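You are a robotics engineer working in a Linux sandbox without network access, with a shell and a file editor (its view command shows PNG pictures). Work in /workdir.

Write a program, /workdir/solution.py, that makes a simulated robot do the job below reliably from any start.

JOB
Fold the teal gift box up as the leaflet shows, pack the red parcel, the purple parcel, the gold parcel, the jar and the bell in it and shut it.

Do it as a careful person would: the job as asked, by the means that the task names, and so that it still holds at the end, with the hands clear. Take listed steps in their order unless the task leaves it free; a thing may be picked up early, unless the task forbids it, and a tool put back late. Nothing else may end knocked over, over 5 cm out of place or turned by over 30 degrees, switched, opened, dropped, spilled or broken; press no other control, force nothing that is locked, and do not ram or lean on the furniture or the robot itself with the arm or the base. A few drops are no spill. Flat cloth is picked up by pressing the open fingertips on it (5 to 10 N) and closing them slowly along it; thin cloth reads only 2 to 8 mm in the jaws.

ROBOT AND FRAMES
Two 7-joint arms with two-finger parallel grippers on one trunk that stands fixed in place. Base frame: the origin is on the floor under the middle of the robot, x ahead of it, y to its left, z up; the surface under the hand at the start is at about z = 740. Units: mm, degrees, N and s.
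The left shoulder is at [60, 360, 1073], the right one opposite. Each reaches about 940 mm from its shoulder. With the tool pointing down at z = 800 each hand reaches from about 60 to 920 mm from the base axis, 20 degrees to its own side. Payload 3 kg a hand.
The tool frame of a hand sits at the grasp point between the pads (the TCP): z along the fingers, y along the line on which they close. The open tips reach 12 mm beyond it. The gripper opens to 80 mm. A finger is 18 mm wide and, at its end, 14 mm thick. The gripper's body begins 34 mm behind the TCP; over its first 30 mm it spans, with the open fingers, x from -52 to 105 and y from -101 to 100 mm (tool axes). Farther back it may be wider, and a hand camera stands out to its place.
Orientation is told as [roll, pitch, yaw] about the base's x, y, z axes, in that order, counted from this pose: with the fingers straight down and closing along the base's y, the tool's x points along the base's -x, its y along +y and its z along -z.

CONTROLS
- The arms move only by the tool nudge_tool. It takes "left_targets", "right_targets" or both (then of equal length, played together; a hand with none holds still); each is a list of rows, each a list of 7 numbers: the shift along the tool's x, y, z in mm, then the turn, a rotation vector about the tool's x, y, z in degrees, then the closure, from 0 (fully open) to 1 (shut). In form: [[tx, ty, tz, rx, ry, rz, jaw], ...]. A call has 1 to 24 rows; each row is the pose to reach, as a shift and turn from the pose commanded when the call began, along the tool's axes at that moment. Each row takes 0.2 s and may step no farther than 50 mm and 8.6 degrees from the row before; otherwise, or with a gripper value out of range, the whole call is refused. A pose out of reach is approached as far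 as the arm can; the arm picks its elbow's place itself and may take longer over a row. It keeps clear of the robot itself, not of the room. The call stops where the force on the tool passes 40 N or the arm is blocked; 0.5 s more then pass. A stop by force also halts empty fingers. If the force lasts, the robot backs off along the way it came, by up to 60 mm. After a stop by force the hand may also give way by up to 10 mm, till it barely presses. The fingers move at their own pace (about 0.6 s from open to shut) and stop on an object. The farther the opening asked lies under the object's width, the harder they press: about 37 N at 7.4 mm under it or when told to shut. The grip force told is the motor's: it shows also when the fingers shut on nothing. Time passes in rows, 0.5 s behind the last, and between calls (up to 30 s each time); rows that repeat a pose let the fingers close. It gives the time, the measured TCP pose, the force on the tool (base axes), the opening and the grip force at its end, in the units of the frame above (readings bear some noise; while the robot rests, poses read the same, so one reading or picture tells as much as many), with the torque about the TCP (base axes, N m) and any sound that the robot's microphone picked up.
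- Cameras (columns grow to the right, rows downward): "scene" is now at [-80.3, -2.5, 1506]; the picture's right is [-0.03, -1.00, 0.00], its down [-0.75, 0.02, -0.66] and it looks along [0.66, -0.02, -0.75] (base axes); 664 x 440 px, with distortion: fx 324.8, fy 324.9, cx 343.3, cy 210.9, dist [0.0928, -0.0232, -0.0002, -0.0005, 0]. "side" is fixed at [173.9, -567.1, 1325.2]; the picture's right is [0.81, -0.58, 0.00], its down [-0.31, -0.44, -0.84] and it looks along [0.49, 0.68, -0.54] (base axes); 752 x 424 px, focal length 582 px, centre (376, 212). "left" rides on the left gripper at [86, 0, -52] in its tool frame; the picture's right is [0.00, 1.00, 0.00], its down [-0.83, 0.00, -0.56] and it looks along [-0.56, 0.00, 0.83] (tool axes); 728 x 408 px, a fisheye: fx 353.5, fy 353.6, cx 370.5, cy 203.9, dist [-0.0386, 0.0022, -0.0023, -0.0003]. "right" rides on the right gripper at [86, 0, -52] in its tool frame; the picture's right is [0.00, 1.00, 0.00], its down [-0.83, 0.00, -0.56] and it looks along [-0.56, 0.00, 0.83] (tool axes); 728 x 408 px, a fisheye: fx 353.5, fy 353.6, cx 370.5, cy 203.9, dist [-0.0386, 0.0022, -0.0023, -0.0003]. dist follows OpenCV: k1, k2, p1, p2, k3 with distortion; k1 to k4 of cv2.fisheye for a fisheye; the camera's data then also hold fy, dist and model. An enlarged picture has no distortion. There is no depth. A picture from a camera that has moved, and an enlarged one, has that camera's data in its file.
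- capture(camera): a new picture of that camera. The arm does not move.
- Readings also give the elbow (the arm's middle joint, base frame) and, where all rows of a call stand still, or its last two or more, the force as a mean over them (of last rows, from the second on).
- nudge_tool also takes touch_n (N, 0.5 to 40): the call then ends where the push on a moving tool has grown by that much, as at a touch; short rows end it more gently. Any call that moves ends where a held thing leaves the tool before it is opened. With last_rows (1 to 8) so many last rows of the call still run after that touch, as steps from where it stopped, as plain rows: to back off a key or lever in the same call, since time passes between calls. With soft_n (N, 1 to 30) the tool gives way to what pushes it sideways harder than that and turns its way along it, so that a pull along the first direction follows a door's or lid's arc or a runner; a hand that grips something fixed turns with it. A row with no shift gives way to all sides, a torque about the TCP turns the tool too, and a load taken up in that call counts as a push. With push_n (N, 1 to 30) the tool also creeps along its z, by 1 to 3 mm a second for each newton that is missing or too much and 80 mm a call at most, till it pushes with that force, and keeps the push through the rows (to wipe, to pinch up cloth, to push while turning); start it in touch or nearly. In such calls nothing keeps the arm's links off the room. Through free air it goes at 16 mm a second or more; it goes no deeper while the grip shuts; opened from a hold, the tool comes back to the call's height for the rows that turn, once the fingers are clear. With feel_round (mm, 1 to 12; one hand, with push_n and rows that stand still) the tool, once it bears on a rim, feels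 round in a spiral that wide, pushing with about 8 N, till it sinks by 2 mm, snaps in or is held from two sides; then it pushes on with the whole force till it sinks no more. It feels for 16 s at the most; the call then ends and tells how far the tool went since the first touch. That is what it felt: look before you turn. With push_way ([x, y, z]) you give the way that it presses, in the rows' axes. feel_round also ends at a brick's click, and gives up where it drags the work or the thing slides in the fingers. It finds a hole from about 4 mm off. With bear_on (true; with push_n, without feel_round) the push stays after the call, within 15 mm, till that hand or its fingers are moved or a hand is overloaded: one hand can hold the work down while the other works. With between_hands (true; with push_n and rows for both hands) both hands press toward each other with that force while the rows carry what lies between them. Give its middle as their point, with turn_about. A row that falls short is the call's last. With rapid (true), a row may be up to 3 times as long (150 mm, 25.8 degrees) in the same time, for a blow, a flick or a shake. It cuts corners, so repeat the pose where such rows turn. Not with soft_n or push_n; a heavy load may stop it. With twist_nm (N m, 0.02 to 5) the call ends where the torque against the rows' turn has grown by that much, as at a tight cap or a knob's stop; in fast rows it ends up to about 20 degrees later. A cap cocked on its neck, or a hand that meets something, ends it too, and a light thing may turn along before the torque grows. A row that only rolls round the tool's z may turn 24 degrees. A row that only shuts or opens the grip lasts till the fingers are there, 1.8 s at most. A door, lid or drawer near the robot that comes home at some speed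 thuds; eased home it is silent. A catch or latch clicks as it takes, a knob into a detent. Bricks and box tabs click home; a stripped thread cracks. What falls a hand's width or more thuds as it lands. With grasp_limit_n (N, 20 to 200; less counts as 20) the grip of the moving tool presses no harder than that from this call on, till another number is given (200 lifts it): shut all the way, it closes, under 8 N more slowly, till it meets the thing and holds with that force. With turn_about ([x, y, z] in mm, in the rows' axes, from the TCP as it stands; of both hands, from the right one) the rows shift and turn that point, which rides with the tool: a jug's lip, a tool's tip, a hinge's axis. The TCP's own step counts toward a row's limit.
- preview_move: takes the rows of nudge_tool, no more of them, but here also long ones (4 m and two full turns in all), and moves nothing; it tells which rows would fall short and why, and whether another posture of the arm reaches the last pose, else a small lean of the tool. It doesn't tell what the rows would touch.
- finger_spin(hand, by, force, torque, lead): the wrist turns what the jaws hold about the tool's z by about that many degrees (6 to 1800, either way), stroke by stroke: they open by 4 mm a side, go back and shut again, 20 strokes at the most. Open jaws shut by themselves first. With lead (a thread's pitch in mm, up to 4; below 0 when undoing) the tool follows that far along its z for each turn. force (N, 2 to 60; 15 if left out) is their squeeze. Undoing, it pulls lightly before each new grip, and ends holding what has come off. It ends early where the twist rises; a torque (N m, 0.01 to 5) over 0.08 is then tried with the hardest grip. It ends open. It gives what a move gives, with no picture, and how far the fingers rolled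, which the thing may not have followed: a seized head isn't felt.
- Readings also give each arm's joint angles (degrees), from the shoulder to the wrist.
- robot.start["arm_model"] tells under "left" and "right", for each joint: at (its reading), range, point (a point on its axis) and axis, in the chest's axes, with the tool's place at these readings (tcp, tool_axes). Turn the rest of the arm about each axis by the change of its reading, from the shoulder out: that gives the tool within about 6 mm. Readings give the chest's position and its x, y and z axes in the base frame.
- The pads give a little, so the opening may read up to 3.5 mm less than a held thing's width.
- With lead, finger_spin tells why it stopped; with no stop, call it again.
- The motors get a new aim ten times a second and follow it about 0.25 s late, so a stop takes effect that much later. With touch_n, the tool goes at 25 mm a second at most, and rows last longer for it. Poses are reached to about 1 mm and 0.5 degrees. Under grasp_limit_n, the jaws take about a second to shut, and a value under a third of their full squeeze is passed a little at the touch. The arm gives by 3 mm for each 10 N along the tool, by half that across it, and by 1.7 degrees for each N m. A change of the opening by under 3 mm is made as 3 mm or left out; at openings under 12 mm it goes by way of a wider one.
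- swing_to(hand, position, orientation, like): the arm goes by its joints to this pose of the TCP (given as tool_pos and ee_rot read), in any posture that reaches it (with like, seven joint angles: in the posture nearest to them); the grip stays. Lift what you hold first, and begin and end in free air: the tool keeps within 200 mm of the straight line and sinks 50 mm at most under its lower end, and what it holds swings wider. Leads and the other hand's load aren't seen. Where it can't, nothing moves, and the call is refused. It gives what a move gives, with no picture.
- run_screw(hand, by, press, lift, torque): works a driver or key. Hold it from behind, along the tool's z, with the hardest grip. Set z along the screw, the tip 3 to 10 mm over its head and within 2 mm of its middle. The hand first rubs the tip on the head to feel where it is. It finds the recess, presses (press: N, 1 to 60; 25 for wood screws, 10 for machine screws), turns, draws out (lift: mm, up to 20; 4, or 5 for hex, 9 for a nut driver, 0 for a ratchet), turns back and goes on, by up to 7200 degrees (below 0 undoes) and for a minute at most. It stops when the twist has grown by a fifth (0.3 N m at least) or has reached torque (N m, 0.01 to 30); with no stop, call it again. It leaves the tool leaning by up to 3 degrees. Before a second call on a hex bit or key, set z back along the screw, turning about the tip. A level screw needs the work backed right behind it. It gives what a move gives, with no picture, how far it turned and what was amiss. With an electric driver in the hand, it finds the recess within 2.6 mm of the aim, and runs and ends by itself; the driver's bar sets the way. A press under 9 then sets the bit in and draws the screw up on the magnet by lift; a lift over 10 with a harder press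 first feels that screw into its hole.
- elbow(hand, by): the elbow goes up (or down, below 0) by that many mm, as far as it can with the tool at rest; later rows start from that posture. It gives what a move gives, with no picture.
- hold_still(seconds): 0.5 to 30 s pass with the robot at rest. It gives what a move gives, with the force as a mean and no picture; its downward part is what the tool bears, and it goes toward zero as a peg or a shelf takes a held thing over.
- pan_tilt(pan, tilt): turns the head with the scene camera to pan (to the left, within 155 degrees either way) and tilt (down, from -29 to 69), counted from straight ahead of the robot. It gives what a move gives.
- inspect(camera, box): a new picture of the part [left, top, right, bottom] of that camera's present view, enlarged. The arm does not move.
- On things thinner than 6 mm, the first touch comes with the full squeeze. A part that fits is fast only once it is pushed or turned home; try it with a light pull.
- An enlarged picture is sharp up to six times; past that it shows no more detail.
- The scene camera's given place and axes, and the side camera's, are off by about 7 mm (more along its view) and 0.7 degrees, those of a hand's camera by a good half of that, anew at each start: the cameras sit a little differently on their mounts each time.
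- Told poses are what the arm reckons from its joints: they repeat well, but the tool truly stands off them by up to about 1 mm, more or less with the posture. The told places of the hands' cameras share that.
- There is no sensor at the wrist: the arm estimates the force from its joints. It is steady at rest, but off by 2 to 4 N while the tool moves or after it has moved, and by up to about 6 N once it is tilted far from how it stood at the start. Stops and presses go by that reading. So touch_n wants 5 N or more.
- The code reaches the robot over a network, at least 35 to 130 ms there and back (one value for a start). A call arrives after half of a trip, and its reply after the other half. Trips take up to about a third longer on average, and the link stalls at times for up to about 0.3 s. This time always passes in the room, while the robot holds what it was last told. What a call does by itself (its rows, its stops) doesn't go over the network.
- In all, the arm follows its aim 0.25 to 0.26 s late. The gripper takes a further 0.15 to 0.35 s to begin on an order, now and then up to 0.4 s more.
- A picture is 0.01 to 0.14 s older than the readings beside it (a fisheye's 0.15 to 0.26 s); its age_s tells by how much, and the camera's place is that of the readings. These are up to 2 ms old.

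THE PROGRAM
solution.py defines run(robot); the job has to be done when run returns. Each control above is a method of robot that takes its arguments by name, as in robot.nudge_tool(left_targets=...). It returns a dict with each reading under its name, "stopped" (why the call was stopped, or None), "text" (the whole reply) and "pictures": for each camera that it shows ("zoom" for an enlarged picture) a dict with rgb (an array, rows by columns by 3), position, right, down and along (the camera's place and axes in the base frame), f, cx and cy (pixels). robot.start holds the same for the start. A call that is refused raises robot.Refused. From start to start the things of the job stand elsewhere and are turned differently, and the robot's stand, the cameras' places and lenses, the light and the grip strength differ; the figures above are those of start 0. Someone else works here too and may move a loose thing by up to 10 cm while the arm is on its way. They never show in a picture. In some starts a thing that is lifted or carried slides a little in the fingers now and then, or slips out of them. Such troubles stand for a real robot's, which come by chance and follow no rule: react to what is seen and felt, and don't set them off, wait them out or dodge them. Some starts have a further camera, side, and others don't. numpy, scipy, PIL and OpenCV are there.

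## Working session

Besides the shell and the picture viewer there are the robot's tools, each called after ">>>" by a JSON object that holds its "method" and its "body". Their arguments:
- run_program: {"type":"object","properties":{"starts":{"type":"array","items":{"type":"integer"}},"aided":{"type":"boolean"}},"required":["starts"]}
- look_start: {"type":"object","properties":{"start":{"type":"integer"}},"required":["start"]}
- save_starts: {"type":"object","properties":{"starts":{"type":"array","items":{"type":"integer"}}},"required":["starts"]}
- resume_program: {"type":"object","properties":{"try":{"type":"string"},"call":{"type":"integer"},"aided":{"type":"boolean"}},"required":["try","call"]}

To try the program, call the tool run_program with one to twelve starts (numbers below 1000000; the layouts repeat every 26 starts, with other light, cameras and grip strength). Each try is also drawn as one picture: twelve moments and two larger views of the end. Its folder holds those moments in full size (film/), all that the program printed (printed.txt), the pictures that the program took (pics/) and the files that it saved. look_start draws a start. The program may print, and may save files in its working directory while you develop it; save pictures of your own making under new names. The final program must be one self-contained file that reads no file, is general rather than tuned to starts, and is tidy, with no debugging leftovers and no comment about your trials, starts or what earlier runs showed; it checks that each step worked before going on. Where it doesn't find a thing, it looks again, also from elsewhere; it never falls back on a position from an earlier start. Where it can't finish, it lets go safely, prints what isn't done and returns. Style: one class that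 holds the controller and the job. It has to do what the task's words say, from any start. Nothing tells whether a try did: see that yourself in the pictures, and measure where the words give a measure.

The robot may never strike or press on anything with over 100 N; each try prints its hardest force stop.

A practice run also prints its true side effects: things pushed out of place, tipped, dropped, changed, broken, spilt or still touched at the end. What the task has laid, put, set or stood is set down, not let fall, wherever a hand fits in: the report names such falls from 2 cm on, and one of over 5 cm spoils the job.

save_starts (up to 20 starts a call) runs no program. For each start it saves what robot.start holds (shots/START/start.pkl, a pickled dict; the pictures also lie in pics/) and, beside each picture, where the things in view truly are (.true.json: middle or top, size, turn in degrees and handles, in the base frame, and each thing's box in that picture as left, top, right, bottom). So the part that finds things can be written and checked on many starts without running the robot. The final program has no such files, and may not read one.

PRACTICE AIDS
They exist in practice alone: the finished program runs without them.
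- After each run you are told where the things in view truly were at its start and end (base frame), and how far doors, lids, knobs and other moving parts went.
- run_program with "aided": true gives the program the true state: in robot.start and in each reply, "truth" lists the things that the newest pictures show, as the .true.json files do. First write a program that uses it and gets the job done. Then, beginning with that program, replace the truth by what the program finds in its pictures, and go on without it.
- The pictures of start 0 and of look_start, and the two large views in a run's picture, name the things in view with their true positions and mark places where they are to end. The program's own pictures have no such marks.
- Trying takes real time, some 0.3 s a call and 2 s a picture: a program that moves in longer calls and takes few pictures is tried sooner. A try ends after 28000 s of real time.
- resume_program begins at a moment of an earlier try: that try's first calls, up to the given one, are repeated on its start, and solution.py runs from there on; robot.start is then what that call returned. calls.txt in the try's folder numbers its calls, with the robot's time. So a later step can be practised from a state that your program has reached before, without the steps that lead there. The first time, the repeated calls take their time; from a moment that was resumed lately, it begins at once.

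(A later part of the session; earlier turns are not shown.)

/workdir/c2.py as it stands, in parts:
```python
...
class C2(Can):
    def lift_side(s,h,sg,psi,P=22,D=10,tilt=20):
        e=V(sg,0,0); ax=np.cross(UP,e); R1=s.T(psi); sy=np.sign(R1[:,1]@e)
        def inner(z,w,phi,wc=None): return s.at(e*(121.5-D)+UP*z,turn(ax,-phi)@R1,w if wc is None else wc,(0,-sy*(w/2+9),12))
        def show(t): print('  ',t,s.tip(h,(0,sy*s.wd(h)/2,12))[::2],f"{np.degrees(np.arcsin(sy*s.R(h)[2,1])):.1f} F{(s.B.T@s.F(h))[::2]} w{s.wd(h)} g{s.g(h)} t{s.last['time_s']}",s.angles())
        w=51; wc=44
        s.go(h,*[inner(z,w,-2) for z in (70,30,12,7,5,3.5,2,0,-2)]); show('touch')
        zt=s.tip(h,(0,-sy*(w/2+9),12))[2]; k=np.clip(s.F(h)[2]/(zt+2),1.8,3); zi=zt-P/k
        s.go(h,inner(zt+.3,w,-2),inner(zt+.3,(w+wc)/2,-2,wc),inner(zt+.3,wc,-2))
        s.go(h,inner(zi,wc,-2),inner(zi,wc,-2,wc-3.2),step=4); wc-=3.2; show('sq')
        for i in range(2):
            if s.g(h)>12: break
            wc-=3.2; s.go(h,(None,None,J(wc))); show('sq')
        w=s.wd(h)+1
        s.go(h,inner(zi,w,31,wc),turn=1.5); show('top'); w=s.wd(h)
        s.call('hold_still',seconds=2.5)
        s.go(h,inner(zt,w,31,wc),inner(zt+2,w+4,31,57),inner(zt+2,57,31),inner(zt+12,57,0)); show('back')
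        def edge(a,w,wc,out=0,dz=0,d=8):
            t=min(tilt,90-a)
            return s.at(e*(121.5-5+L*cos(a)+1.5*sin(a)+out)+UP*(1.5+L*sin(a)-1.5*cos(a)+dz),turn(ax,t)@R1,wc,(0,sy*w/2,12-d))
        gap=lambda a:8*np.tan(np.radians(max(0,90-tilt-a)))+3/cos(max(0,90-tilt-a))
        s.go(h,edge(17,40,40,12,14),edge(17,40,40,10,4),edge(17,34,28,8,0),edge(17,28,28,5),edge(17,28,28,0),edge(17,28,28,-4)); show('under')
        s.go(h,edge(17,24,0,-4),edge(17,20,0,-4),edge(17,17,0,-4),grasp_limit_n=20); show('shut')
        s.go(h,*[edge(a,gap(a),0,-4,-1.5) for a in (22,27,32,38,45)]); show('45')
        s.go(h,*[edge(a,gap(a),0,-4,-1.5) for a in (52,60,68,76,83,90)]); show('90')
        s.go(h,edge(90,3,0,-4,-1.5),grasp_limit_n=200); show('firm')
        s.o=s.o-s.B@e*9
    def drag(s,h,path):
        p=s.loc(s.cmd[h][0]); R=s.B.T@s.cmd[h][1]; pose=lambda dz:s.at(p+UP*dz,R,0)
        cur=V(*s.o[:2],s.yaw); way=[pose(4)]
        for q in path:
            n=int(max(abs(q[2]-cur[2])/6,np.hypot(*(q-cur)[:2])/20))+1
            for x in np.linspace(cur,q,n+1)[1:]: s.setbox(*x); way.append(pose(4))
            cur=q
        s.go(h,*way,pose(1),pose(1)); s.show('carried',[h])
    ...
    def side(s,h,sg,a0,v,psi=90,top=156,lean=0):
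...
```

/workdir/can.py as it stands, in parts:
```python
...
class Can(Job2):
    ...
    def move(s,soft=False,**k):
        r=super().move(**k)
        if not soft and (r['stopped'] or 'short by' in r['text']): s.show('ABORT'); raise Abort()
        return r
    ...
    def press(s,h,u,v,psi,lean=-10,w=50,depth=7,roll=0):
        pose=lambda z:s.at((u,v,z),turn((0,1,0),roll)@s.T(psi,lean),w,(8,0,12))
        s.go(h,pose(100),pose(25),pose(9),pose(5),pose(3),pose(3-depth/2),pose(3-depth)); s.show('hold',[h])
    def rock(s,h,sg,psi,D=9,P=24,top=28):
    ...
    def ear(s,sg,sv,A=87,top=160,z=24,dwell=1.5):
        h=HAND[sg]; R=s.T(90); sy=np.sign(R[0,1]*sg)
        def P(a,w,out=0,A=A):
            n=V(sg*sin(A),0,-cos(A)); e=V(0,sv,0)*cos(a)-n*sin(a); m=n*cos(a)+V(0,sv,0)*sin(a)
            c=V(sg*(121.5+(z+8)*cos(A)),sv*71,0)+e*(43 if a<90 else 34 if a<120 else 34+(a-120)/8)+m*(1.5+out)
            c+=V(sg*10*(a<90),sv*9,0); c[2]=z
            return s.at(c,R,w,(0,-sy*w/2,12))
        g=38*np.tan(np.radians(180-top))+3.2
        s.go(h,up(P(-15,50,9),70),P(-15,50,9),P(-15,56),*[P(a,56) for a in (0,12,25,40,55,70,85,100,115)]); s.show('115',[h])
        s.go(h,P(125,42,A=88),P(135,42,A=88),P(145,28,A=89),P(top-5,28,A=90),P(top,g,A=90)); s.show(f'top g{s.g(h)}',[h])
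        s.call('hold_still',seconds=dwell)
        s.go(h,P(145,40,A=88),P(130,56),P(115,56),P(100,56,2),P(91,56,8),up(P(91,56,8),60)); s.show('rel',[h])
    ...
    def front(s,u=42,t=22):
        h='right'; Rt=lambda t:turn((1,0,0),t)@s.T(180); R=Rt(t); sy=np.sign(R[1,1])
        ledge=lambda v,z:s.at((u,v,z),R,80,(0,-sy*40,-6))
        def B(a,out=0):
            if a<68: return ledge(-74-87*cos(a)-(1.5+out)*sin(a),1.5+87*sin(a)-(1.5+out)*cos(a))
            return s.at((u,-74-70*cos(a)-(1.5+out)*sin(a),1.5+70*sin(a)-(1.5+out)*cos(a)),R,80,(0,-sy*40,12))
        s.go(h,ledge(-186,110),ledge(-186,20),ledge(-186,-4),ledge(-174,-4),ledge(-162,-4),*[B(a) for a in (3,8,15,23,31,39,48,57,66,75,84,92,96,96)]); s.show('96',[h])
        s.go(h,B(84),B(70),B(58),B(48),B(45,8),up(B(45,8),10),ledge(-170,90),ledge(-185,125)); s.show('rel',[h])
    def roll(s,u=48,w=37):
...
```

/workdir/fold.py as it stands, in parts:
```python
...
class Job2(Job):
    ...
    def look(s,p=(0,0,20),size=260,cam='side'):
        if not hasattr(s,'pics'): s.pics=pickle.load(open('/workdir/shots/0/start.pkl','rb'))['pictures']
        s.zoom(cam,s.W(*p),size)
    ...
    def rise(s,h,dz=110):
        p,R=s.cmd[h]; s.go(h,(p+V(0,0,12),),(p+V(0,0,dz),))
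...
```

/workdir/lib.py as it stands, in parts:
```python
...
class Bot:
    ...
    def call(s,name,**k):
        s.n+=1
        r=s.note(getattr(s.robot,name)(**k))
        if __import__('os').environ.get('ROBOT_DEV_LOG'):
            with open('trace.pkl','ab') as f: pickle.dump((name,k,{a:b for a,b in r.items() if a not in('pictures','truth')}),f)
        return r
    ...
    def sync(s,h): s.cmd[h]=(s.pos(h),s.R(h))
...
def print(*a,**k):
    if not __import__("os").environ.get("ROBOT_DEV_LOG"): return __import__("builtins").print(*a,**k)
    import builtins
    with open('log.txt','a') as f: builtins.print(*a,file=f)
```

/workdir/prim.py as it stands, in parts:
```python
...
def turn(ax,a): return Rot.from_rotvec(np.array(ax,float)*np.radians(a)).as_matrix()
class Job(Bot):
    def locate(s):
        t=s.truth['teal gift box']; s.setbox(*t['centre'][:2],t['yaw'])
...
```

```bash
cd /workdir; ./q 200
```

```text
16:42:44
== 042_start0
 touch [-171.1 1.1] -2.5 F[-3.1 14.5] w50.7 g0.1 t4.4 box[568, 123, 741] y4.0 t0
 sq [-163.4 1. ] -2.7 F[-5.1 22.2] w43.1 g9.8 t7.5 box[571, 124, 741] y4.0 t0
 sq [-162.9 0.9] -2.9 F[-6.3 22.3] w42.3 g16.8 t13.1 box[571, 123, 741] y4.0 t0
 top [-152.4 28.1] 29.6 F[-4.4 23.6] w39.5 g6.1 t18.3 LS=36.8 box[573, 123, 741] y4.0 t0
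 back [-177.4 15.6] -0.0 F[ 0.6 -0.3] w57.4 g0.1 t23.4 LS=15.9 box[578, 124, 741] y5.0 t0
 under [-152.3 5.4] -20.0 F[ 0.1 -0.8] w28.3 g0.2 t25.7 box[579, 124, 741] y5.0 t0
 shut [-150.2 7.5] -20.2 F[-0.6 3.1] w12.0 g15.5 t27.0 box[581, 124, 741] y5.0 t0
 45 [-141.5 23.6] -20.5 F[-0.4 -0.3] w6.4 g18.6 t28.6 LS=34.1 box[583, 124, 743] y4.0 t1
 90 [-114.9 37.2] -0.2 F[0.8 0.9] w6.2 g19.0 t30.6 LS=51.0 box[603, 124, 744] y4.0 t1
 firm [-114.9 37.1] -0.2 F[0.6 0.5] w6.2 g18.9 t31.4 box[603, 124, 744] y4.0 t1
 stopped: stopped in row 16 (left hand): the held thing left the tool
#13 ABORT: l [-97.5 -82.6 52. ] F[-1.4 1.6 -0.1] w0.0 j[24, -32, 8, -99] | r [471.9 160.9 267.8] F[-0.7 -2.3 -2.3] w80.1 j[2, 0, 54, 8] || LS=24.8 box[523, 177, 742] y-31.0 t0
== 042_start16
 touch [-170.8 0.9] -2.6 F[-4.5 13.5] w50.2 g0.0 t4.8 box[494, 215, 741] y-5.0 t0
 sq [-164.3 0.7] -2.8 F[-6.4 22.5] w43.9 g6.0 t8.0 box[496, 215, 741] y-4.0 t0
 sq [-163.9 0.7] -2.8 F[-7.3 22.6] w43.8 g12.8 t13.6 box[496, 215, 741] y-4.0 t0
 top [-154.2 28.4] 29.5 F[-5.2 26. ] w41.2 g7.2 t18.8 LS=37.7 box[497, 215, 741] y-4.0 t0
 back [-177.5 16.1] -0.0 F[-1.6 -0.3] w56.9 g0.1 t23.9 LS=16.6 box[499, 214, 741] y-4.0 t0
 under [-153.1 5.5] -19.8 F[-1. -0.6] w27.8 g0.0 t27.4 box[502, 215, 742] y-4.0 t0
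 shut [-149.3 7.9] -20.4 F[2.4 5.9] w11.5 g22.3 t28.7 box[506, 215, 741] y-4.0 t0
 45 [-141.7 23.4] -20.1 F[-0.1 -1.1] w6.1 g21.8 t30.3 LS=38.1 box[507, 214, 742] y-4.0 t0
 90 [-115.4 37. ] -0.3 F[-0.3 -1.3] w6.0 g21.4 t32.2 LS=56.0 box[525, 211, 744] y-5.0 t1
 firm [-115.5 36.8] -0.3 F[-0. -1.4] w5.8 g22.5 t33.0 box[525, 211, 744] y-5.0 t1
== 042_start20
 touch [-171. 0.7] -2.9 F[-1.8 14.5] w50.7 g0.0 t4.6 box[716, 222, 741] y-1.0 t0
 sq [-163.4 1.7] -2.5 F[-7.8 21.3] w43.3 g9.1 t7.8 box[718, 221, 741] y-1.0 t0
 sq [-163.1 1.7] -2.6 F[-8.3 21.2] w42.5 g16.8 t13.4 box[718, 221, 741] y-1.0 t0
 top [-150.2 27.5] 29.8 F[ 0.2 14.4] w37.0 g0.1 t18.7 LS=8.6 box[721, 221, 741] y-1.0 t0
 back [-177.9 15.8] -0.0 F[0.7 1.9] w57.0 g0.0 t23.8 box[722, 222, 741] y-1.0 t0
 under [-153.1 5.9] -19.9 F[-1.6 1.6] w28.1 g0.0 t26.1 box[728, 223, 742] y0.0 t0
 shut [-148.1 7.4] -20.0 F[0.9 1.7] w7.4 g10.2 t27.3 LS=9.6 box[733, 223, 742] y0.0 t0
 45 [-141.8 23.3] -20.2 F[-1.8 -3.2] w4.8 g19.1 t29.5 LS=14.6 box[738, 222, 747] y-1.0 t2
 90 [-112.9 36.8] -0.1 F[-0.8 -0.4] w0.0 g25.9 t31.8 LS=10.5 box[765, 221, 742] y-1.0 t0
 firm [-112.8 36.8] -0.1 F[-0.8 -0.4] w0.0 g25.6 t32.6 box[765, 221, 742] y-1.0 t0
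```

```bash
cd /workdir
python - <<'E'
import re
t=open('c2.py').read()
a=t.index("        s.go(h,inner(zi,w,31,wc),turn=1.5)"); b=t.index("    def drag")
t=t[:a]+'''        z0=s.tip(h,(0,sy*s.wd(h)/2,12))[2]
        s.go(h,inner(zi,w,24,wc),turn=2.5); show('top'); w=s.wd(h)
        s.call('hold_still',seconds=2)
        s.go(h,inner(zt,w,24,wc),inner(zt+2,w+4,24,54),inner(zt+2,54,24),inner(zt+8,54,0)); show('back')
        def outer(r,z,phi,w,wc=None): return s.at(e*(121.5+r)+UP*z,turn(ax,-phi)@R1,w if wc is None else wc,(0,sy*w/2,12))
        z=z0+3
        s.go(h,outer(52,z+10,-tilt,54),outer(50,z+5,-tilt,40,26),outer(48,z+2,-tilt,26),outer(46,z+.5,-tilt,26),outer(40,z,-tilt,26),outer(35,z,-tilt,26),outer(30,z,-tilt,26)); show('under')
        s.go(h,outer(30,z,-tilt,24,0),outer(30,z,-tilt,22,0),outer(30,z,-tilt,20,0),outer(30,z,-tilt,20,0)); show('shut')
        s.go(h,outer(31,z+4,-tilt,16,0),outer(31,z+9,-tilt,13,0),outer(31,z+15,-tilt,10,0),outer(30,z+21,-8,8,0),outer(28,z+26,-4,6,0),outer(25,z+30,0,6,0)); show('0')
        psi=np.clip((s.wd(h)-2.6)*11,0,40)
        s.go(h,outer(10,39,psi,5,0),turn=4,step=4); show(f'turn {psi:.0f}')
        s.call('hold_still',seconds=1)
        s.o=s.o+s.B@e*8; print('  est',s.o)
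        mid=lambda r,z,phi,w:s.at(e*(121.5+r)+UP*z,turn(ax,-phi)@R1,w,(0,0,12))
        s.go(h,mid(0,39,psi,64),mid(6,42,psi/2,64),mid(10,36,0,64),mid(10,17,0,64)); show('open')
        s.go(h,mid(8,17,0,0),mid(6,17,0,0),mid(4,19,0,0),mid(2,22,0,0),mid(0,25,0,0),mid(0,28,0,0)); show('deep')
'''+t[b:]
t=t.replace("tilt=20):","tilt=12):")
open('c2.py','w').write(t)
E
```

```text
(no output)
```

>>> {"method": "run_program", "body": {"starts": [0,20], "aided": true}}

```text
start 0: the program ran to its end; ended at 29 s after 11 calls; force stops 0; side effects: none; picture: runs/043_start0/film.png
truly, at the start (base frame, mm): teal gift box middle [568.0, 123.0, 741.0], turned 4.0 degrees; red parcel middle [501.0, -100.0, 757.0], turned 152.0 degrees; teal gift box inside top [568.0, 125.0, 743.0], turned 4.0 degrees; purple parcel middle [614.0, -102.0, 757.0], turned -93.0 degrees; gold parcel middle [708.0, -207.0, 757.0], turned -125.0 degrees; jar middle [551.0, -200.0, 756.0], turned 7.0 degrees; bell middle [725.0, -69.0, 757.0], turned 180.0 degrees; teal gift box right back ear middle [705.0, 229.0, 741.0], turned to 0.0 degrees (shut 90.0, open 0.0); red saddle middle [598.0, -345.0, 760.0], turned -5.0 degrees; teal gift box back wall middle [561.0, 220.0, 741.0], turned to -0.0 degrees (shut 90.0, open 0.0); teal gift box right lid wing middle [688.0, 323.0, 741.0], turned to 0.0 degrees (shut 90.0, open 0.0); teal gift box lid middle [555.0, 311.0, 741.0], turned to 0.0 degrees (shut 90.0, open 0.0); teal gift box right side middle [712.0, 133.0, 741.0], turned to 0.0 degrees (shut 90.0, open 0.0); wooden elephant middle [714.0, -452.0, 791.0], turned -86.0 degrees; red wheel with axle middle [598.0, -470.0, 768.0], turned -69.0 degrees;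 yellow seat middle [503.0, -345.0, 751.0], turned 3.0 degrees
truly, at the end (base frame, mm): teal gift box middle [592.0, 121.0, 741.0], turned 4.0 degrees; red parcel middle [501.0, -100.0, 757.0], turned 152.0 degrees; teal gift box inside top [592.0, 123.0, 743.0], turned 4.0 degrees; purple parcel middle [614.0, -102.0, 757.0], turned -93.0 degrees; gold parcel middle [708.0, -207.0, 757.0], turned -125.0 degrees; jar middle [551.0, -200.0, 756.0], turned 7.0 degrees; bell middle [725.0, -69.0, 757.0], turned 180.0 degrees; teal gift box left side middle [451.0, 112.0, 752.0], turned to 28.9 degrees (shut 90.0, open 0.0); teal gift box left back ear middle [445.0, 208.0, 752.0], turned to 0.1 degrees (shut 90.0, open 0.0); teal gift box left front ear middle [457.0, 13.0, 752.0], turned to 0.0 degrees (shut 90.0, open 0.0); teal gift box back wall middle [585.0, 218.0, 742.0], turned to 0.0 degrees (shut 90.0, open 0.0); teal gift box front wall middle [598.0, 24.0, 742.0], turned to 0.7 degrees (shut 90.0, open 0.0); teal gift box left lid wing middle [445.0, 303.0, 742.0], turned to 0.2 degrees (shut 90.0, open 0.0); teal gift box wall top middle [600.0, -1.0, 742.0], turned to -0.0 degrees (shut 90.0, open 0.0); teal gift box inner wall middle [601.0, -27.0, 742.0], turned to -0.0 degrees (shut 90.0, open 0.0); teal gift box lid middle [579.0, 309.0, 742.0], turned to -0.0 degrees (shut 90.0, open 0.0)
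truly, parts that move: teal gift box right back ear turns from 90 (shut) to 0 (open) degrees: 0 at the start, 0 to 0 on the way, 0 at the end; teal gift box back wall turns from 90 (shut) to 0 (open) degrees: -0 at the start, -0.1 to 0.1 on the way, 0 at the end; teal gift box right lid wing turns from 90 (shut) to 0 (open) degrees: 0 at the start, 0 to 0 on the way, 0 at the end; teal gift box lid turns from 90 (shut) to 0 (open) degrees: 0 at the start, -0.1 to 0.1 on the way, -0 at the end; teal gift box right side turns from 90 (shut) to 0 (open) degrees: 0 at the start, 0 to 0 on the way, 0 at the end; teal gift box left side turns from 90 (shut) to 0 (open) degrees: 0 at the start, 0 to 37.6 on the way, 28.9 at the end; teal gift box left back ear turns from 90 (shut) to 0 (open) degrees: 0 at the start, 0 to 0.1 on the way, 0.1 at the end; teal gift box left front ear turns from 90 (shut) to 0 (open) degrees: 0 at the start, 0 to 0.1 on the way, 0 at the end

start 20: the program ran to its end; ended at 35 s after 14 calls; force stops 0; side effects: wish box left side is still touched; picture: runs/043_start20/film.png
truly, at the start (base frame, mm): teal gift box middle [716.0, 222.0, 741.0], turned -1.0 degrees; red parcel middle [679.0, -84.0, 757.0], turned -72.0 degrees; teal gift box inside top [716.0, 223.0, 743.0], turned -1.0 degrees; purple parcel middle [697.0, -227.0, 757.0], turned -68.0 degrees; gold parcel middle [885.0, -185.0, 757.0], turned 151.0 degrees; jar middle [613.0, -191.0, 756.0], turned 149.0 degrees; bell middle [778.0, -214.0, 757.0], turned -80.0 degrees; yellow seat middle [653.0, -345.0, 751.0], turned 3.0 degrees; red saddle middle [748.0, -345.0, 760.0], turned -5.0 degrees; red wheel with axle middle [668.0, -470.0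, 768.0], turned -69.0 degrees; teal gift box left side middle [572.0, 224.0, 741.0], turned to 0.0 degrees (shut 90.0, open 0.0); teal gift box left front ear middle [570.0, 125.0, 741.0], turned to -0.0 degrees (shut 90.0, open 0.0); red wheel with axle middle [748.0, -470.0, 768.0], turned -69.0 degrees; teal gift box front wall middle [714.0, 125.0, 741.0], turned to -0.0 degrees (shut 90.0, open 0.0); teal gift box left back ear middle [574.0, 321.0, 741.0], turned to 0.0 degrees (shut 90.0, open 0.0); teal gift box wall top middle [713.0, 99.0, 741.0], turned to -0.0 degrees (shut 90.0, open 0.0)
truly, at the end (base frame, mm): teal gift box middle [714.0, 220.0, 741.0], turned -1.0 degrees; red parcel middle [679.0, -84.0, 757.0], turned -72.0 degrees; teal gift box inside top [714.0, 222.0, 743.0], turned -1.0 degrees; purple parcel middle [697.0, -227.0, 757.0], turned -68.0 degrees; gold parcel middle [885.0, -185.0, 757.0], turned 151.0 degrees; jar middle [613.0, -191.0, 756.0], turned 149.0 degrees; bell middle [778.0, -214.0, 757.0], turned -80.0 degrees; teal gift box left side middle [590.0, 222.0, 764.0], turned to 85.6 degrees (shut 90.0, open 0.0); teal gift box left back ear middle [592.0, 318.0, 764.0], turned to 0.1 degrees (shut 90.0, open 0.0); teal gift box left front ear middle [589.0, 123.0, 764.0], turned to 0.0 degrees (shut 90.0, open 0.0); teal gift box back wall middle [716.0, 317.0, 741.0], turned to 0.0 degrees (shut 90.0, open 0.0); teal gift box front wall middle [712.0, 123.0, 742.0], turned to 0.1 degrees (shut 90.0, open 0.0); teal gift box wall top middle [711.0, 97.0, 742.0], turned to -0.0 degrees (shut 90.0, open 0.0); teal gift box left lid wing middle [583.0, 414.0, 742.0], turned to 0.0 degrees (shut 90.0, open 0.0); teal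 gift box inner wall middle [711.0, 72.0, 742.0], turned to -0.0 degrees (shut 90.0, open 0.0); teal gift box lid middle [717.0, 408.0, 742.0], turned to 0.0 degrees (shut 90.0, open 0.0)
truly, parts that move: teal gift box left side turns from 90 (shut) to 0 (open) degrees: 0 at the start, 0 to 85.6 on the way, 85.6 at the end; teal gift box left front ear turns from 90 (shut) to 0 (open) degrees: -0 at the start, -0 to 0.1 on the way, 0 at the end; teal gift box front wall turns from 90 (shut) to 0 (open) degrees: -0 at the start, -0 to 0.2 on the way, 0.1 at the end; teal gift box left back ear turns from 90 (shut) to 0 (open) degrees: 0 at the start, 0 to 0.1 on the way, 0.1 at the end; teal gift box wall top turns from 90 (shut) to 0 (open) degrees: -0 at the start, -0 to -0 on the way, -0 at the end; teal gift box back wall turns from 90 (shut) to 0 (open) degrees: 0 at the start, 0 to 0.2 on the way, 0 at the end; teal gift box left lid wing turns from 90 (shut) to 0 (open) degrees: 0 at the start, 0 to 0 on the way, 0 at the end; teal gift box inner wall turns from 90 (shut) to 0 (open) degrees: -0 at the start, -0 to -0 on the way, -0 at the end
```

```bash
cd /workdir; ./q 230
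```

```text
16:47:54
== 043_start0
 touch [-171.1 1.1] -2.5 F[-3.1 14.5] w50.7 g0.1 t4.4 box[568, 123, 741] y4.0 t0
 sq [-163.4 1. ] -2.7 F[-5.1 22.2] w43.1 g9.8 t7.5 box[571, 124, 741] y4.0 t0
 sq [-162.9 0.9] -2.9 F[-6.3 22.3] w42.3 g16.8 t13.1 box[571, 123, 741] y4.0 t0
 top [-156.2 22.5] 22.5 F[-3.8 23.6] w40.3 g9.9 t15.9 LS=28.6 box[573, 123, 741] y4.0 t0
 back [-173.9 11.9] -0.2 F[0.5 0.1] w54.3 g0.1 t20.4 LS=10.5 box[576, 123, 741] y4.0 t0
 under [-151.5 3.9] -11.8 F[-0.6 0. ] w26.3 g0.0 t22.6 box[582, 125, 741] y5.0 t0
 shut [-145.6 8.6] -12.4 F[1.1 7.7] w11.2 g36.7 t24.0 LS=14.5 box[586, 125, 741] y5.0 t0
 0 [-146.5 34.5] -0.4 F[ 0.7 -0.6] w6.4 g36.5 t25.9 LS=37.6 box[578, 122, 746] y4.0 t2
 stopped: stopped in row 11 (left hand): the held thing left the tool
#11 ABORT: l [-121.7 -0.1 47. ] F[ 0.3 -0.8 1.8] w0.0 j[32, 0, 63, -59] | r [ 44.5 -409.2 267.9] F[ 0.4 -0.2 1.2] w80.1 j[2, 0, 54, 8] || LS=28.9 box[592, 121, 741] y4.0 t0
== 043_start20
 touch [-171. 0.7] -2.9 F[-1.8 14.5] w50.7 g0.0 t4.6 box[716, 222, 741] y-1.0 t0
 sq [-163.4 1.7] -2.5 F[-7.8 21.3] w43.3 g9.1 t7.8 box[718, 221, 741] y-1.0 t0
 sq [-163.1 1.7] -2.6 F[-8.3 21.2] w42.5 g16.8 t13.4 box[718, 221, 741] y-1.0 t0
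 top [-156.5 23.5] 22.7 F[-7.5 18.4] w41.1 g10.4 t16.3 LS=29.3 box[719, 221, 741] y-1.0 t0
 back [-174.4 11.7] -0.2 F[1. 0.9] w53.6 g0.0 t20.9 LS=11.0 box[719, 222, 741] y-1.0 t0
 under [-152.1 5. ] -12.0 F[-2.5 -0.7] w25.5 g0.0 t23.2 box[728, 223, 741] y0.0 t0
 shut [-145.5 9.5] -12.9 F[1.9 6.7] w11.1 g33.5 t24.6 LS=15.7 box[734, 223, 741] y0.0 t0
 0 [-146.6 35.4] -0.0 F[-1.4 -1.1] w7.0 g32.7 t26.4 LS=38.0 box[725, 221, 746] y-1.0 t2
 turn 40 [-130.9 43.4] 39.8 F[-1.4 8.8] w6.7 g32.9 t29.3 LS=79.1 box[717, 221, 741] y-1.0 t0
 est [708. 222.1 740. ]
 open [-163.7 16.9] -0.1 F[-1.3 0. ] w63.6 g0.0 t33.1 LS=41.0 box[719, 221, 742] y-1.0 t0
 deep [-119.4 33.2] -1.0 F[3.2 7.3] w2.6 g33.3 t35.0 LS=85.6 box[714, 220, 741] y-1.0 t0
```

```bash
cd /workdir
python - <<'E'
t=open('c2.py').read()
a=t.index("        s.go(h,inner(zi,w,24,wc),turn=2.5)"); b=t.index("    def drag")
t=t[:a]+'''        s.go(h,inner(zi,w,31,wc),turn=2.5); show('top'); w=s.wd(h)
        s.call('hold_still',seconds=2)
        s.go(h,inner(zt,w,31,wc),inner(zt+2,w+4,31,54),inner(zt+2,54,31),inner(zt+8,54,0)); show('back')
        def outer(r,z,phi,w,wc=None): return s.at(e*(121.5+r)+UP*z,turn(ax,-phi)@R1,w if wc is None else wc,(0,sy*w/2,12))
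        mid=lambda r,z,phi,w:s.at(e*(121.5+r)+UP*z,turn(ax,-phi)@R1,w,(0,0,12))
        z=z0+2.2
        for w in (28,36):
            s.go(h,outer(50,z+10,-tilt,54),outer(48,z+5,-tilt,44,w),outer(46,z+2,-tilt,w),outer(43,z+.5,-tilt,w),outer(39,z,-tilt,w),outer(35,z,-tilt,w),outer(32,z,-tilt,w)); show('under')
            s.go(h,outer(32,z,-tilt,w-2,0),outer(32,z,-tilt,w-5,0),outer(32,z,-tilt,22,0),outer(32,z,-tilt,20,0)); show('shut')
            r=s.go(h,outer(32,z+4,-tilt,16,0),outer(32,z+9,-tilt,13,0),outer(32,z+15,-tilt,10,0),outer(30,z+21,-8,8,0),outer(28,z+26,-4,6,0),outer(25,z+30,0,6,0),soft=True); show('0')
            if not r['stopped']:
                psi=np.clip((s.wd(h)-2.6)*11,0,40)
                r=s.go(h,outer(10,41,psi,5,0),turn=4,step=4,soft=True); show(f'turn {psi:.0f}')
            if not r['stopped']: break
            s.go(h,(s.pos(h)+UP*15,None,J(54))); s.locate()
        s.call('hold_still',seconds=1)
        s.o=s.o+s.B@e*4; print('  est',s.o)
        s.go(h,mid(4,42,psi,64),mid(8,44,psi/2,64),mid(10,36,0,64),mid(10,14,0,64)); show('open')
        s.go(h,mid(8,14,0,0),mid(6,14,0,0),mid(4,17,0,0),mid(2,21,0,0),mid(0,25,0,0),mid(0,28,0,0)); show('deep')
        s.cmd[h]=(V(*s.cmd[h][0][:2],s.pos(h)[2]),s.cmd[h][1])
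'''+t[b:]
t=t.replace("tilt=12):","tilt=10):")
open('c2.py','w').write(t)
E
```

```text
(no output)
```

>>> {"method": "run_program", "body": {"starts": [0,16], "aided": true}}

```text
start 0: the program ran to its end; ended at 95 s after 39 calls; force stops 1, the hardest at 40 N; side effects: wish box is still touched; wish box right front ear is still touched; picture: runs/044_start0/film.png
truly, at the start (base frame, mm): teal gift box middle [568.0, 123.0, 741.0], turned 4.0 degrees; red parcel middle [501.0, -100.0, 757.0], turned 152.0 degrees; teal gift box inside top [568.0, 125.0, 743.0], turned 4.0 degrees; purple parcel middle [614.0, -102.0, 757.0], turned -93.0 degrees; gold parcel middle [708.0, -207.0, 757.0], turned -125.0 degrees; jar middle [551.0, -200.0, 756.0], turned 7.0 degrees; bell middle [725.0, -69.0, 757.0], turned 180.0 degrees; teal gift box right back ear middle [705.0, 229.0, 741.0], turned to 0.0 degrees (shut 90.0, open 0.0); red saddle middle [598.0, -345.0, 760.0], turned -5.0 degrees; teal gift box back wall middle [561.0, 220.0, 741.0], turned to -0.0 degrees (shut 90.0, open 0.0); teal gift box right lid wing middle [688.0, 323.0, 741.0], turned to 0.0 degrees (shut 90.0, open 0.0); teal gift box lid middle [555.0, 311.0, 741.0], turned to 0.0 degrees (shut 90.0, open 0.0); teal gift box right side middle [712.0, 133.0, 741.0], turned to 0.0 degrees (shut 90.0, open 0.0); wooden elephant middle [714.0, -452.0, 791.0], turned -86.0 degrees; red wheel with axle middle [598.0, -470.0, 768.0], turned -69.0 degrees; yellow seat middle [503.0, -345.0, 751.0], turned 3.0 degrees
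truly, at the end (base frame, mm): teal gift box middle [480.0, 188.0, 742.0], turned -90.0 degrees; red parcel middle [500.0, -101.0, 757.0], turned 153.0 degrees; teal gift box inside top [482.0, 188.0, 743.0], turned -90.0 degrees; purple parcel middle [614.0, -102.0, 757.0], turned -93.0 degrees; gold parcel middle [708.0, -207.0, 757.0], turned -125.0 degrees; jar middle [551.0, -200.0, 756.0], turned 7.0 degrees; bell middle [725.0, -69.0, 757.0], turned 180.0 degrees; teal gift box right front ear middle [384.0, 50.0, 761.0], turned to -26.1 degrees (shut 90.0, open 0.0); teal gift box left side middle [481.0, 321.0, 761.0], turned to 59.2 degrees (shut 90.0, open 0.0); teal gift box back wall middle [577.0, 188.0, 742.0], turned to -0.4 degrees (shut 90.0, open 0.0); teal gift box left back ear middle [577.0, 321.0, 762.0], turned to 0.1 degrees (shut 90.0, open 0.0); teal gift box front wall middle [384.0, 188.0, 742.0], turned to 0.4 degrees (shut 90.0, open 0.0); teal gift box right side middle [480.0, 62.0, 764.0], turned to 78.0 degrees (shut 90.0, open 0.0); teal gift box left front ear middle [381.0, 321.0, 761.0], turned to -0.0 degrees (shut 90.0, open 0.0); teal gift box wall top middle [358.0, 188.0, 742.0], turned to -0.0 degrees (shut 90.0, open 0.0); teal gift box inner wall middle [332.0, 188.0, 742.0], turned to -0.0 degrees (shut 90.0, open 0.0)
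truly, parts that move: teal gift box right back ear turns from 90 (shut) to 0 (open) degrees: 0 at the start, -69 to 0.3 on the way, -33.9 at the end; teal gift box back wall turns from 90 (shut) to 0 (open) degrees: -0 at the start, -0.4 to 0.1 on the way, -0.4 at the end; teal gift box right lid wing turns from 90 (shut) to 0 (open) degrees: 0 at the start, 0 to 0.5 on the way, 0.5 at the end; teal gift box lid turns from 90 (shut) to 0 (open) degrees: 0 at the start, -0.1 to 0.1 on the way, 0.1 at the end; teal gift box right side turns from 90 (shut) to 0 (open) degrees: 0 at the start, 0 to 157.9 on the way, 78 at the end; teal gift box left side turns from 90 (shut) to 0 (open) degrees: 0 at the start, 0 to 112.7 on the way, 59.2 at the end; teal gift box left back ear turns from 90 (shut) to 0 (open) degrees: 0 at the start, 0 to 0.1 on the way, 0.1 at the end; teal gift box left front ear turns from 90 (shut) to 0 (open) degrees: 0 at the start, 0 to 0 on the way, -0 at the end

start 16: the program ran to its end; ended at 38 s after 14 calls; force stops 0; side effects: wish box left side is still touched; picture: runs/044_start16/film.png
truly, at the start (base frame, mm): teal gift box middle [494.0, 215.0, 741.0], turned -5.0 degrees; red parcel middle [560.0, -41.0, 757.0], turned 110.0 degrees; teal gift box inside top [494.0, 217.0, 743.0], turned -5.0 degrees; purple parcel middle [629.0, -195.0, 757.0], turned 131.0 degrees; gold parcel middle [670.0, -65.0, 757.0], turned -3.0 degrees; jar middle [416.0, -87.0, 756.0], turned 151.0 degrees; bell middle [771.0, -152.0, 757.0], turned -109.0 degrees; teal gift box right side middle [638.0, 203.0, 741.0], turned to 0.0 degrees (shut 90.0, open 0.0); teal gift box right back ear middle [646.0, 299.0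, 741.0], turned to 0.0 degrees (shut 90.0, open 0.0); teal gift box right front ear middle [630.0, 104.0, 741.0], turned to -0.0 degrees (shut 90.0, open 0.0); teal gift box back wall middle [502.0, 311.0, 741.0], turned to -0.0 degrees (shut 90.0, open 0.0); wish box leaflet middle [882.0, 186.0, 873.0], turned -94.0 degrees; red saddle middle [548.0, -295.0, 760.0], turned -5.0 degrees; wooden elephant middle [664.0, -402.0, 791.0], turned -86.0 degrees; teal gift box front wall middle [486.0, 118.0, 741.0], turned to -0.0 degrees (shut 90.0, open 0.0); teal gift box right lid wing middle [643.0, 395.0, 741.0], turned to 0.0 degrees (shut 90.0, open 0.0)
truly, at the end (base frame, mm): teal gift box middle [490.0, 213.0, 747.0], turned -5.0 degrees; red parcel middle [560.0, -41.0, 757.0], turned 110.0 degrees; teal gift box inside top [490.0, 215.0, 749.0], turned -5.0 degrees; purple parcel middle [629.0, -195.0, 757.0], turned 131.0 degrees; gold parcel middle [670.0, -65.0, 757.0], turned -3.0 degrees; jar middle [416.0, -87.0, 756.0], turned 151.0 degrees; bell middle [771.0, -152.0, 757.0], turned -109.0 degrees; teal gift box left side middle [369.0, 224.0, 775.0], turned to 87.3 degrees (shut 90.0, open 0.0); teal gift box left back ear middle [377.0, 320.0, 774.0], turned to 0.1 degrees (shut 90.0, open 0.0); teal gift box left front ear middle [360.0, 125.0, 774.0], turned to 0.0 degrees (shut 90.0, open 0.0); teal gift box back wall middle [498.0, 310.0, 747.0], turned to -0.2 degrees (shut 90.0, open 0.0); teal gift box front wall middle [482.0, 117.0, 747.0], turned to 0.0 degrees (shut 90.0, open 0.0); teal gift box wall top middle [480.0, 91.0, 747.0], turned to -0.0 degrees (shut 90.0, open 0.0); teal gift box left lid wing middle [373.0, 415.0, 752.0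], turned to 0.1 degrees (shut 90.0, open 0.0); teal gift box inner wall middle [477.0, 66.0, 747.0], turned to -0.0 degrees (shut 90.0, open 0.0); teal gift box lid middle [506.0, 401.0, 747.0], turned to 0.1 degrees (shut 90.0, open 0.0)
truly, parts that move: teal gift box right side turns from 90 (shut) to 0 (open) degrees: 0 at the start, 0 to 0 on the way, 0 at the end; teal gift box right back ear turns from 90 (shut) to 0 (open) degrees: 0 at the start, 0 to 0 on the way, 0 at the end; teal gift box right front ear turns from 90 (shut) to 0 (open) degrees: -0 at the start, -0 to -0 on the way, -0 at the end; teal gift box back wall turns from 90 (shut) to 0 (open) degrees: -0 at the start, -0.2 to 0.1 on the way, -0.2 at the end; teal gift box front wall turns from 90 (shut) to 0 (open) degrees: -0 at the start, -0 to 0.1 on the way, 0 at the end; teal gift box right lid wing turns from 90 (shut) to 0 (open) degrees: 0 at the start, 0 to 0 on the way, 0 at the end; teal gift box left side turns from 90 (shut) to 0 (open) degrees: 0.1 at the start, 0 to 92.4 on the way, 87.3 at the end; teal gift box left back ear turns from 90 (shut) to 0 (open) degrees: 0 at the start, 0 to 0.1 on the way, 0.1 at the end
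```

```bash
cd /workdir; ./q 230
```

```text
16:53:15
== 044_start0
 touch [-171.4 0.9] -2.7 F[-4.3 15.1] w50.7 g0.1 t4.4 box[568, 123, 741] y4.0 t0
 sq [-163.5 0.9] -2.9 F[-5.3 22.1] w43.1 g9.8 t7.5 box[571, 124, 741] y4.0 t0
 sq [-163.2 0.9] -2.9 F[-5.7 23.1] w42.8 g18.7 t13.1 box[571, 124, 741] y4.0 t0
 top [-152.5 29. ] 29.9 F[-1.6 22.1] w40.0 g8.1 t16.7 LS=38.1 box[573, 123, 741] y4.0 t0
 back [-174. 11.] -0.3 F[1.5 0.5] w53.8 g0.1 t21.2 LS=16.5 box[576, 123, 742] y5.0 t0
 under [-153.4 3.3] -10.1 F[ 0.9 -0.5] w27.7 g0.0 t23.4 LS=13.4 box[579, 125, 741] y5.0 t0
 shut [-148.2 9.6] -11.2 F[ 2.3 11.9] w16.0 g36.9 t24.8 LS=22.6 box[581, 124, 741] y5.0 t0
 0 [-144.5 34.8] -0.5 F[2.1 4.6] w5.0 g36.5 t26.6 LS=68.0 box[563, 120, 741] y4.0 t0
 turn 26 [-130.2 40. ] 26.2 F[0.6 1. ] w2.2 g37.2 t28.6 LS=112.5 box[546, 119, 744] y4.0 t1
 est [564. 122.7 740. ]
 open [-163. 14.2] 0.1 F[ 0.1 -0.2] w63.3 g0.1 t31.9 LS=60.0 box[557, 121, 742] y4.0 t0
 deep [-122.6 27.5] -0.0 F[ 0.5 -0.1] w2.5 g37.5 t33.7 LS=87.7 box[565, 121, 747] y4.0 t2
#16 carried: l [-121.8 0.1 41. ] F[-0.3 0.8 0.9] w2.5 j[31, -43, 17, -141] || box[478, 190, 748] y-90.0 t3
#17 let go: l [-121.9 0. 111. ] F[ 0.4 -0.2 0.2] w39.5 j[52, -18, 23, -160] || LS=60.0 box[478, 185, 742] y-90.0 t0
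 touch [170.7 1.2] -2.4 F[ 1.1 10.4] w51.0 g0.0 t49.0 RS=0.9 box[478, 185, 741] y-90.0 t0
 sq [163. 1.3] -2.6 F[ 6.2 22.9] w43.4 g10.5 t52.8 RS=0.1 box[479, 187, 741] y-90.0 t0
 sq [162.8 1.3] -2.6 F[ 6.2 23. ] w42.8 g20.3 t58.4 box[479, 187, 741] y-90.0 t0
 top [152.1 28.2] 29.7 F[ 7.4 22.1] w39.8 g9.9 t61.8 RS=37.6 box[480, 189, 741] y-90.0 t0
 back [174. 12.] 0.2 F[-1.3 0.1] w54.6 g0.0 t66.3 RS=16.1 box[480, 192, 742] y-90.0 t0
 under [153.6 3.5] -9.9 F[-0.5 -1.8] w28.6 g0.0 t68.5 RS=13.6 box[480, 195, 742] y-90.0 t0
 shut [147.9 10.1] -11.1 F[-4.5 10. ] w15.7 g37.2 t69.9 RS=22.9 box[480, 198, 741] y-90.0 t0
 0 [144.6 35.4] -0.4 F[ 0.3 -0.1] w4.8 g36.6 t71.7 RS=69.2 box[481, 178, 741] y-90.0 t0
 turn 24 [130.5 40. ] 23.8 F[ 1.7 -1.7] w2.2 g36.8 t73.7 RS=110.4 box[480, 163, 744] y-90.0 t1
 est [478. 181. 740.]
 open [163.7 14. ] 0.2 F[-1.5 -2.2] w64.1 g0.2 t77.2 RS=59.0 LS=59.3 box[481, 173, 742] y-91.0 t0
 deep [122.9 28. ] 0.1 F[-1.3 -2.8] w2.5 g36.9 t79.0 RS=87.0 box[478, 181, 748] y-90.0 t3
#33 let go: r [121.8 0.2 109.6] F[ 0.6 1.3 -2.5] w39.5 j[8, -6, 35, 49] || RS=59.0 box[478, 186, 742] y-90.0 t0
#34 hold: l [-48.7 15.7 16.6] F[ 2.5 -3.6 19.8] w49.6 j[26, -20, 8, -65] || box[478, 186, 741] y-90.0 t0
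#35 136: r [108.2 -20.2 38.6] F[ 9.8 -0.7 3.6] w0.0 j[6, -8, 28, 53] || RS=137.9 RFE=-5.5 RBE=-5.5 box[478, 186, 741] y-90.0 t0
#36 top: r [101.6 -19.4 31.9] F[16. -3.5 16.2] w0.0 j[6, -8, 28, 53] || RS=148.7 RFE=-31.9 RBE=-31.9 box[479, 187, 741] y-90.0 t0
#37 held: r [ 99.8 -19.5 28.3] F[8.3 0.7 8.1] w0.0 j[6, -8, 28, 54] || RS=157.9 RFE=-69.1 RBE=-69.0 box[479, 187, 741] y-90.0 t0
#38 rel: r [145.2 -20.6 119.2] F[-0.2 0.1 0.2] w0.0 j[8, -5, 34, 49] || RS=86.7 RFE=-33.8 RBE=-33.9 box[479, 187, 741] y-90.0 t0
 stopped: stopped in row 7 (left hand): the force on the tool passed its limit at 40 N (the readings are from after the stop)
#39 ABORT: l [-49.8 16.1 17.2] F[-0.8 0.6 3.4] w49.6 j[26, -20, 8, -65] | r [ 180.6 -120.4 47.5] F[ 1.8 -0.5 1.2] w55.7 j[7, -9, 17, 57] || RFE=-26.1 RS=78.0 box[480, 188, 742] y-90.0 t0
== 044_start16
 touch [-171. 0.8] -2.7 F[-3.7 13.5] w50.2 g0.0 t4.8 box[494, 215, 741] y-5.0 t0
 sq [-164.2 0.6] -3.0 F[-4.8 23.2] w44.1 g6.6 t8.5 box[496, 215, 741] y-5.0 t0
 sq [-163.9 0.5] -3.1 F[-4. 22.7] w43.6 g12.9 t14.2 box[496, 215, 741] y-5.0 t0
 top [-154.2 28.6] 29.7 F[-7.7 26.4] w40.9 g7.2 t17.7 LS=38.2 box[497, 215, 741] y-5.0 t0
 back [-174.6 11.7] -0.2 F[ 0.3 -1. ] w53.9 g0.0 t22.3 LS=16.9 box[502, 215, 742] y-4.0 t0
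 under [-153.7 2.6] -9.9 F[-0.5 0. ] w27.9 g0.1 t24.6 LS=13.6 box[505, 216, 742] y-4.0 t0
 shut [-151.1 6.1] -10.9 F[ 3.4 10.6] w19.1 g22.5 t26.0 LS=18.0 box[506, 215, 741] y-4.0 t0
 0 [-147.4 32.7] -0.3 F[-0.6 -0.8] w6.5 g21.7 t28.6 LS=59.7 box[491, 214, 742] y-5.0 t0
 turn 40 [-131.8 41.9] 39.7 F[-2.2 3.3] w6.8 g22.1 t31.4 LS=91.9 box[486, 213, 741] y-5.0 t0
 est [490. 215.3 740. ]
 open [-163.1 13.7] -0.0 F[-0.4 -0.2] w63.8 g0.0 t36.0 LS=48.3 box[493, 213, 741] y-5.0 t0
 deep [-123.1 27.8] -0.1 F[-0.1 -1.8] w2.9 g22.1 t37.8 LS=87.4 box[490, 214, 747] y-5.0 t2
```

```bash
cd /workdir
sed -i 's/s.go(h,up(P(-15,50,9),70),P(-15,50,9),P(-15,56),\*\[P(a,56) for a in (0,12/s.go(h,up(P(-45,56,9),70),P(-45,56,9),P(-35,56),*[P(a,56) for a in (-24,-12,0,12/' can.py
cat > solution.py <<'E'
import sys,os; sys.path.insert(0,'/workdir'); os.environ['ROBOT_DEV_LOG']='1'
from c2 import *
def run(robot):
    try: main(C2(robot))
    except Abort: pass
def main(s):
    s.locate(); s.cmd['left']=(s.pos('left')-UP*6,s.R('left')); s.jaw['left']=J(50); s.jaw['right']=1
    s.ear(1,-1); s.locate(); s.ear(1,1); s.locate()
    s.rise('left',70); s.go('left',s.at((-170,0,110),s.T(90),0))
    s.press('right',55,0,180); s.locate()
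    s.side('left',-1,s.ang('left side'),-20); s.locate()
    s.ear(-1,1); s.locate(); s.ear(-1,-1); s.locate(); s.look()
    s.rise('right',100); s.sync('right')
    s.move(right=[s.at((120,-150,130),s.T(180),80)],left=[s.at((-80,30,120),s.T(-60),40)]); s.locate()
    s.press('left',-55,40,-60,lean=0,w=40); s.locate()
    s.front(); s.locate(); s.roll(); s.look()
E
```

```text
(no output)
```

>>> {"method": "resume_program", "body": {"try": "044_start0", "call": 38, "aided": true}}

```text
start 0: the program ran to its end; ended at 164 s after 28 calls; force stops 0; side effects: wish box is still touched; wish box inner is still touched; picture: runs/045_start0/film.png
truly, at the start (base frame, mm): teal gift box middle [568.0, 123.0, 741.0], turned 4.0 degrees; red parcel middle [501.0, -100.0, 757.0], turned 152.0 degrees; teal gift box inside top [568.0, 125.0, 743.0], turned 4.0 degrees; purple parcel middle [614.0, -102.0, 757.0], turned -93.0 degrees; gold parcel middle [708.0, -207.0, 757.0], turned -125.0 degrees; jar middle [551.0, -200.0, 756.0], turned 7.0 degrees; bell middle [725.0, -69.0, 757.0], turned 180.0 degrees; teal gift box right back ear middle [705.0, 229.0, 741.0], turned to 0.0 degrees (shut 90.0, open 0.0); red saddle middle [598.0, -345.0, 760.0], turned -5.0 degrees; teal gift box back wall middle [561.0, 220.0, 741.0], turned to -0.0 degrees (shut 90.0, open 0.0); teal gift box right lid wing middle [688.0, 323.0, 741.0], turned to 0.0 degrees (shut 90.0, open 0.0); teal gift box lid middle [555.0, 311.0, 741.0], turned to 0.0 degrees (shut 90.0, open 0.0); teal gift box right side middle [712.0, 133.0, 741.0], turned to 0.0 degrees (shut 90.0, open 0.0); wooden elephant middle [714.0, -452.0, 791.0], turned -86.0 degrees;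 red wheel with axle middle [598.0, -470.0, 768.0], turned -69.0 degrees; yellow seat middle [503.0, -345.0, 751.0], turned 3.0 degrees
truly, at the end (base frame, mm): teal gift box middle [480.0, 186.0, 741.0], turned -91.0 degrees; red parcel middle [500.0, -101.0, 757.0], turned 153.0 degrees; teal gift box inside top [482.0, 186.0, 743.0], turned -91.0 degrees; purple parcel middle [617.0, -101.0, 757.0], turned -96.0 degrees; gold parcel middle [708.0, -207.0, 757.0], turned -125.0 degrees; jar middle [551.0, -200.0, 756.0], turned 7.0 degrees; bell middle [725.0, -69.0, 757.0], turned 180.0 degrees; teal gift box wall top middle [359.0, 187.0, 755.0], turned to 6.9 degrees (shut 90.0, open 0.0); teal gift box inner wall middle [337.0, 188.0, 766.0], turned to 5.6 degrees (shut 90.0, open 0.0); teal gift box front wall middle [384.0, 187.0, 747.0], turned to 15.1 degrees (shut 90.0, open 0.0); teal gift box left back ear middle [553.0, 283.0, 765.0], turned to 88.1 degrees (shut 90.0, open 0.0); teal gift box right front ear middle [408.0, 91.0, 767.0], turned to 88.7 degrees (shut 90.0, open 0.0); teal gift box left side middle [481.0, 309.0, 764.0], turned to 86.2 degrees (shut 90.0, open 0.0); teal gift box back wall middle [577.0, 185.0, 741.0], turned to 0.1 degrees (shut 90.0, open 0.0); teal gift box left front ear middle [410.0, 281.0, 766.0], turned to 88.5 degrees (shut 90.0, open 0.0); teal gift box right side middle [479.0, 62.0, 764.0], turned to 83.7 degrees (shut 90.0, open 0.0)
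truly, parts that move: teal gift box right back ear turns from 90 (shut) to 0 (open) degrees: 0 at the start, -69 to 158.9 on the way, 88.5 at the end; teal gift box back wall turns from 90 (shut) to 0 (open) degrees: -0 at the start, -0.3 to 0.1 on the way, 0.1 at the end; teal gift box right lid wing turns from 90 (shut) to 0 (open) degrees: 0 at the start, 0 to 0.5 on the way, 0.5 at the end; teal gift box lid turns from 90 (shut) to 0 (open) degrees: 0 at the start, -0.1 to 0.1 on the way, -0 at the end; teal gift box right side turns from 90 (shut) to 0 (open) degrees: 0 at the start, 0 to 157.9 on the way, 83.7 at the end; teal gift box left side turns from 90 (shut) to 0 (open) degrees: 0 at the start, 0 to 159.3 on the way, 86.2 at the end; teal gift box left back ear turns from 90 (shut) to 0 (open) degrees: 0 at the start, -73.5 to 158.5 on the way, 88.1 at the end; teal gift box left front ear turns from 90 (shut) to 0 (open) degrees: 0 at the start, -73.5 to 157.8 on the way, 88.5 at the end
```

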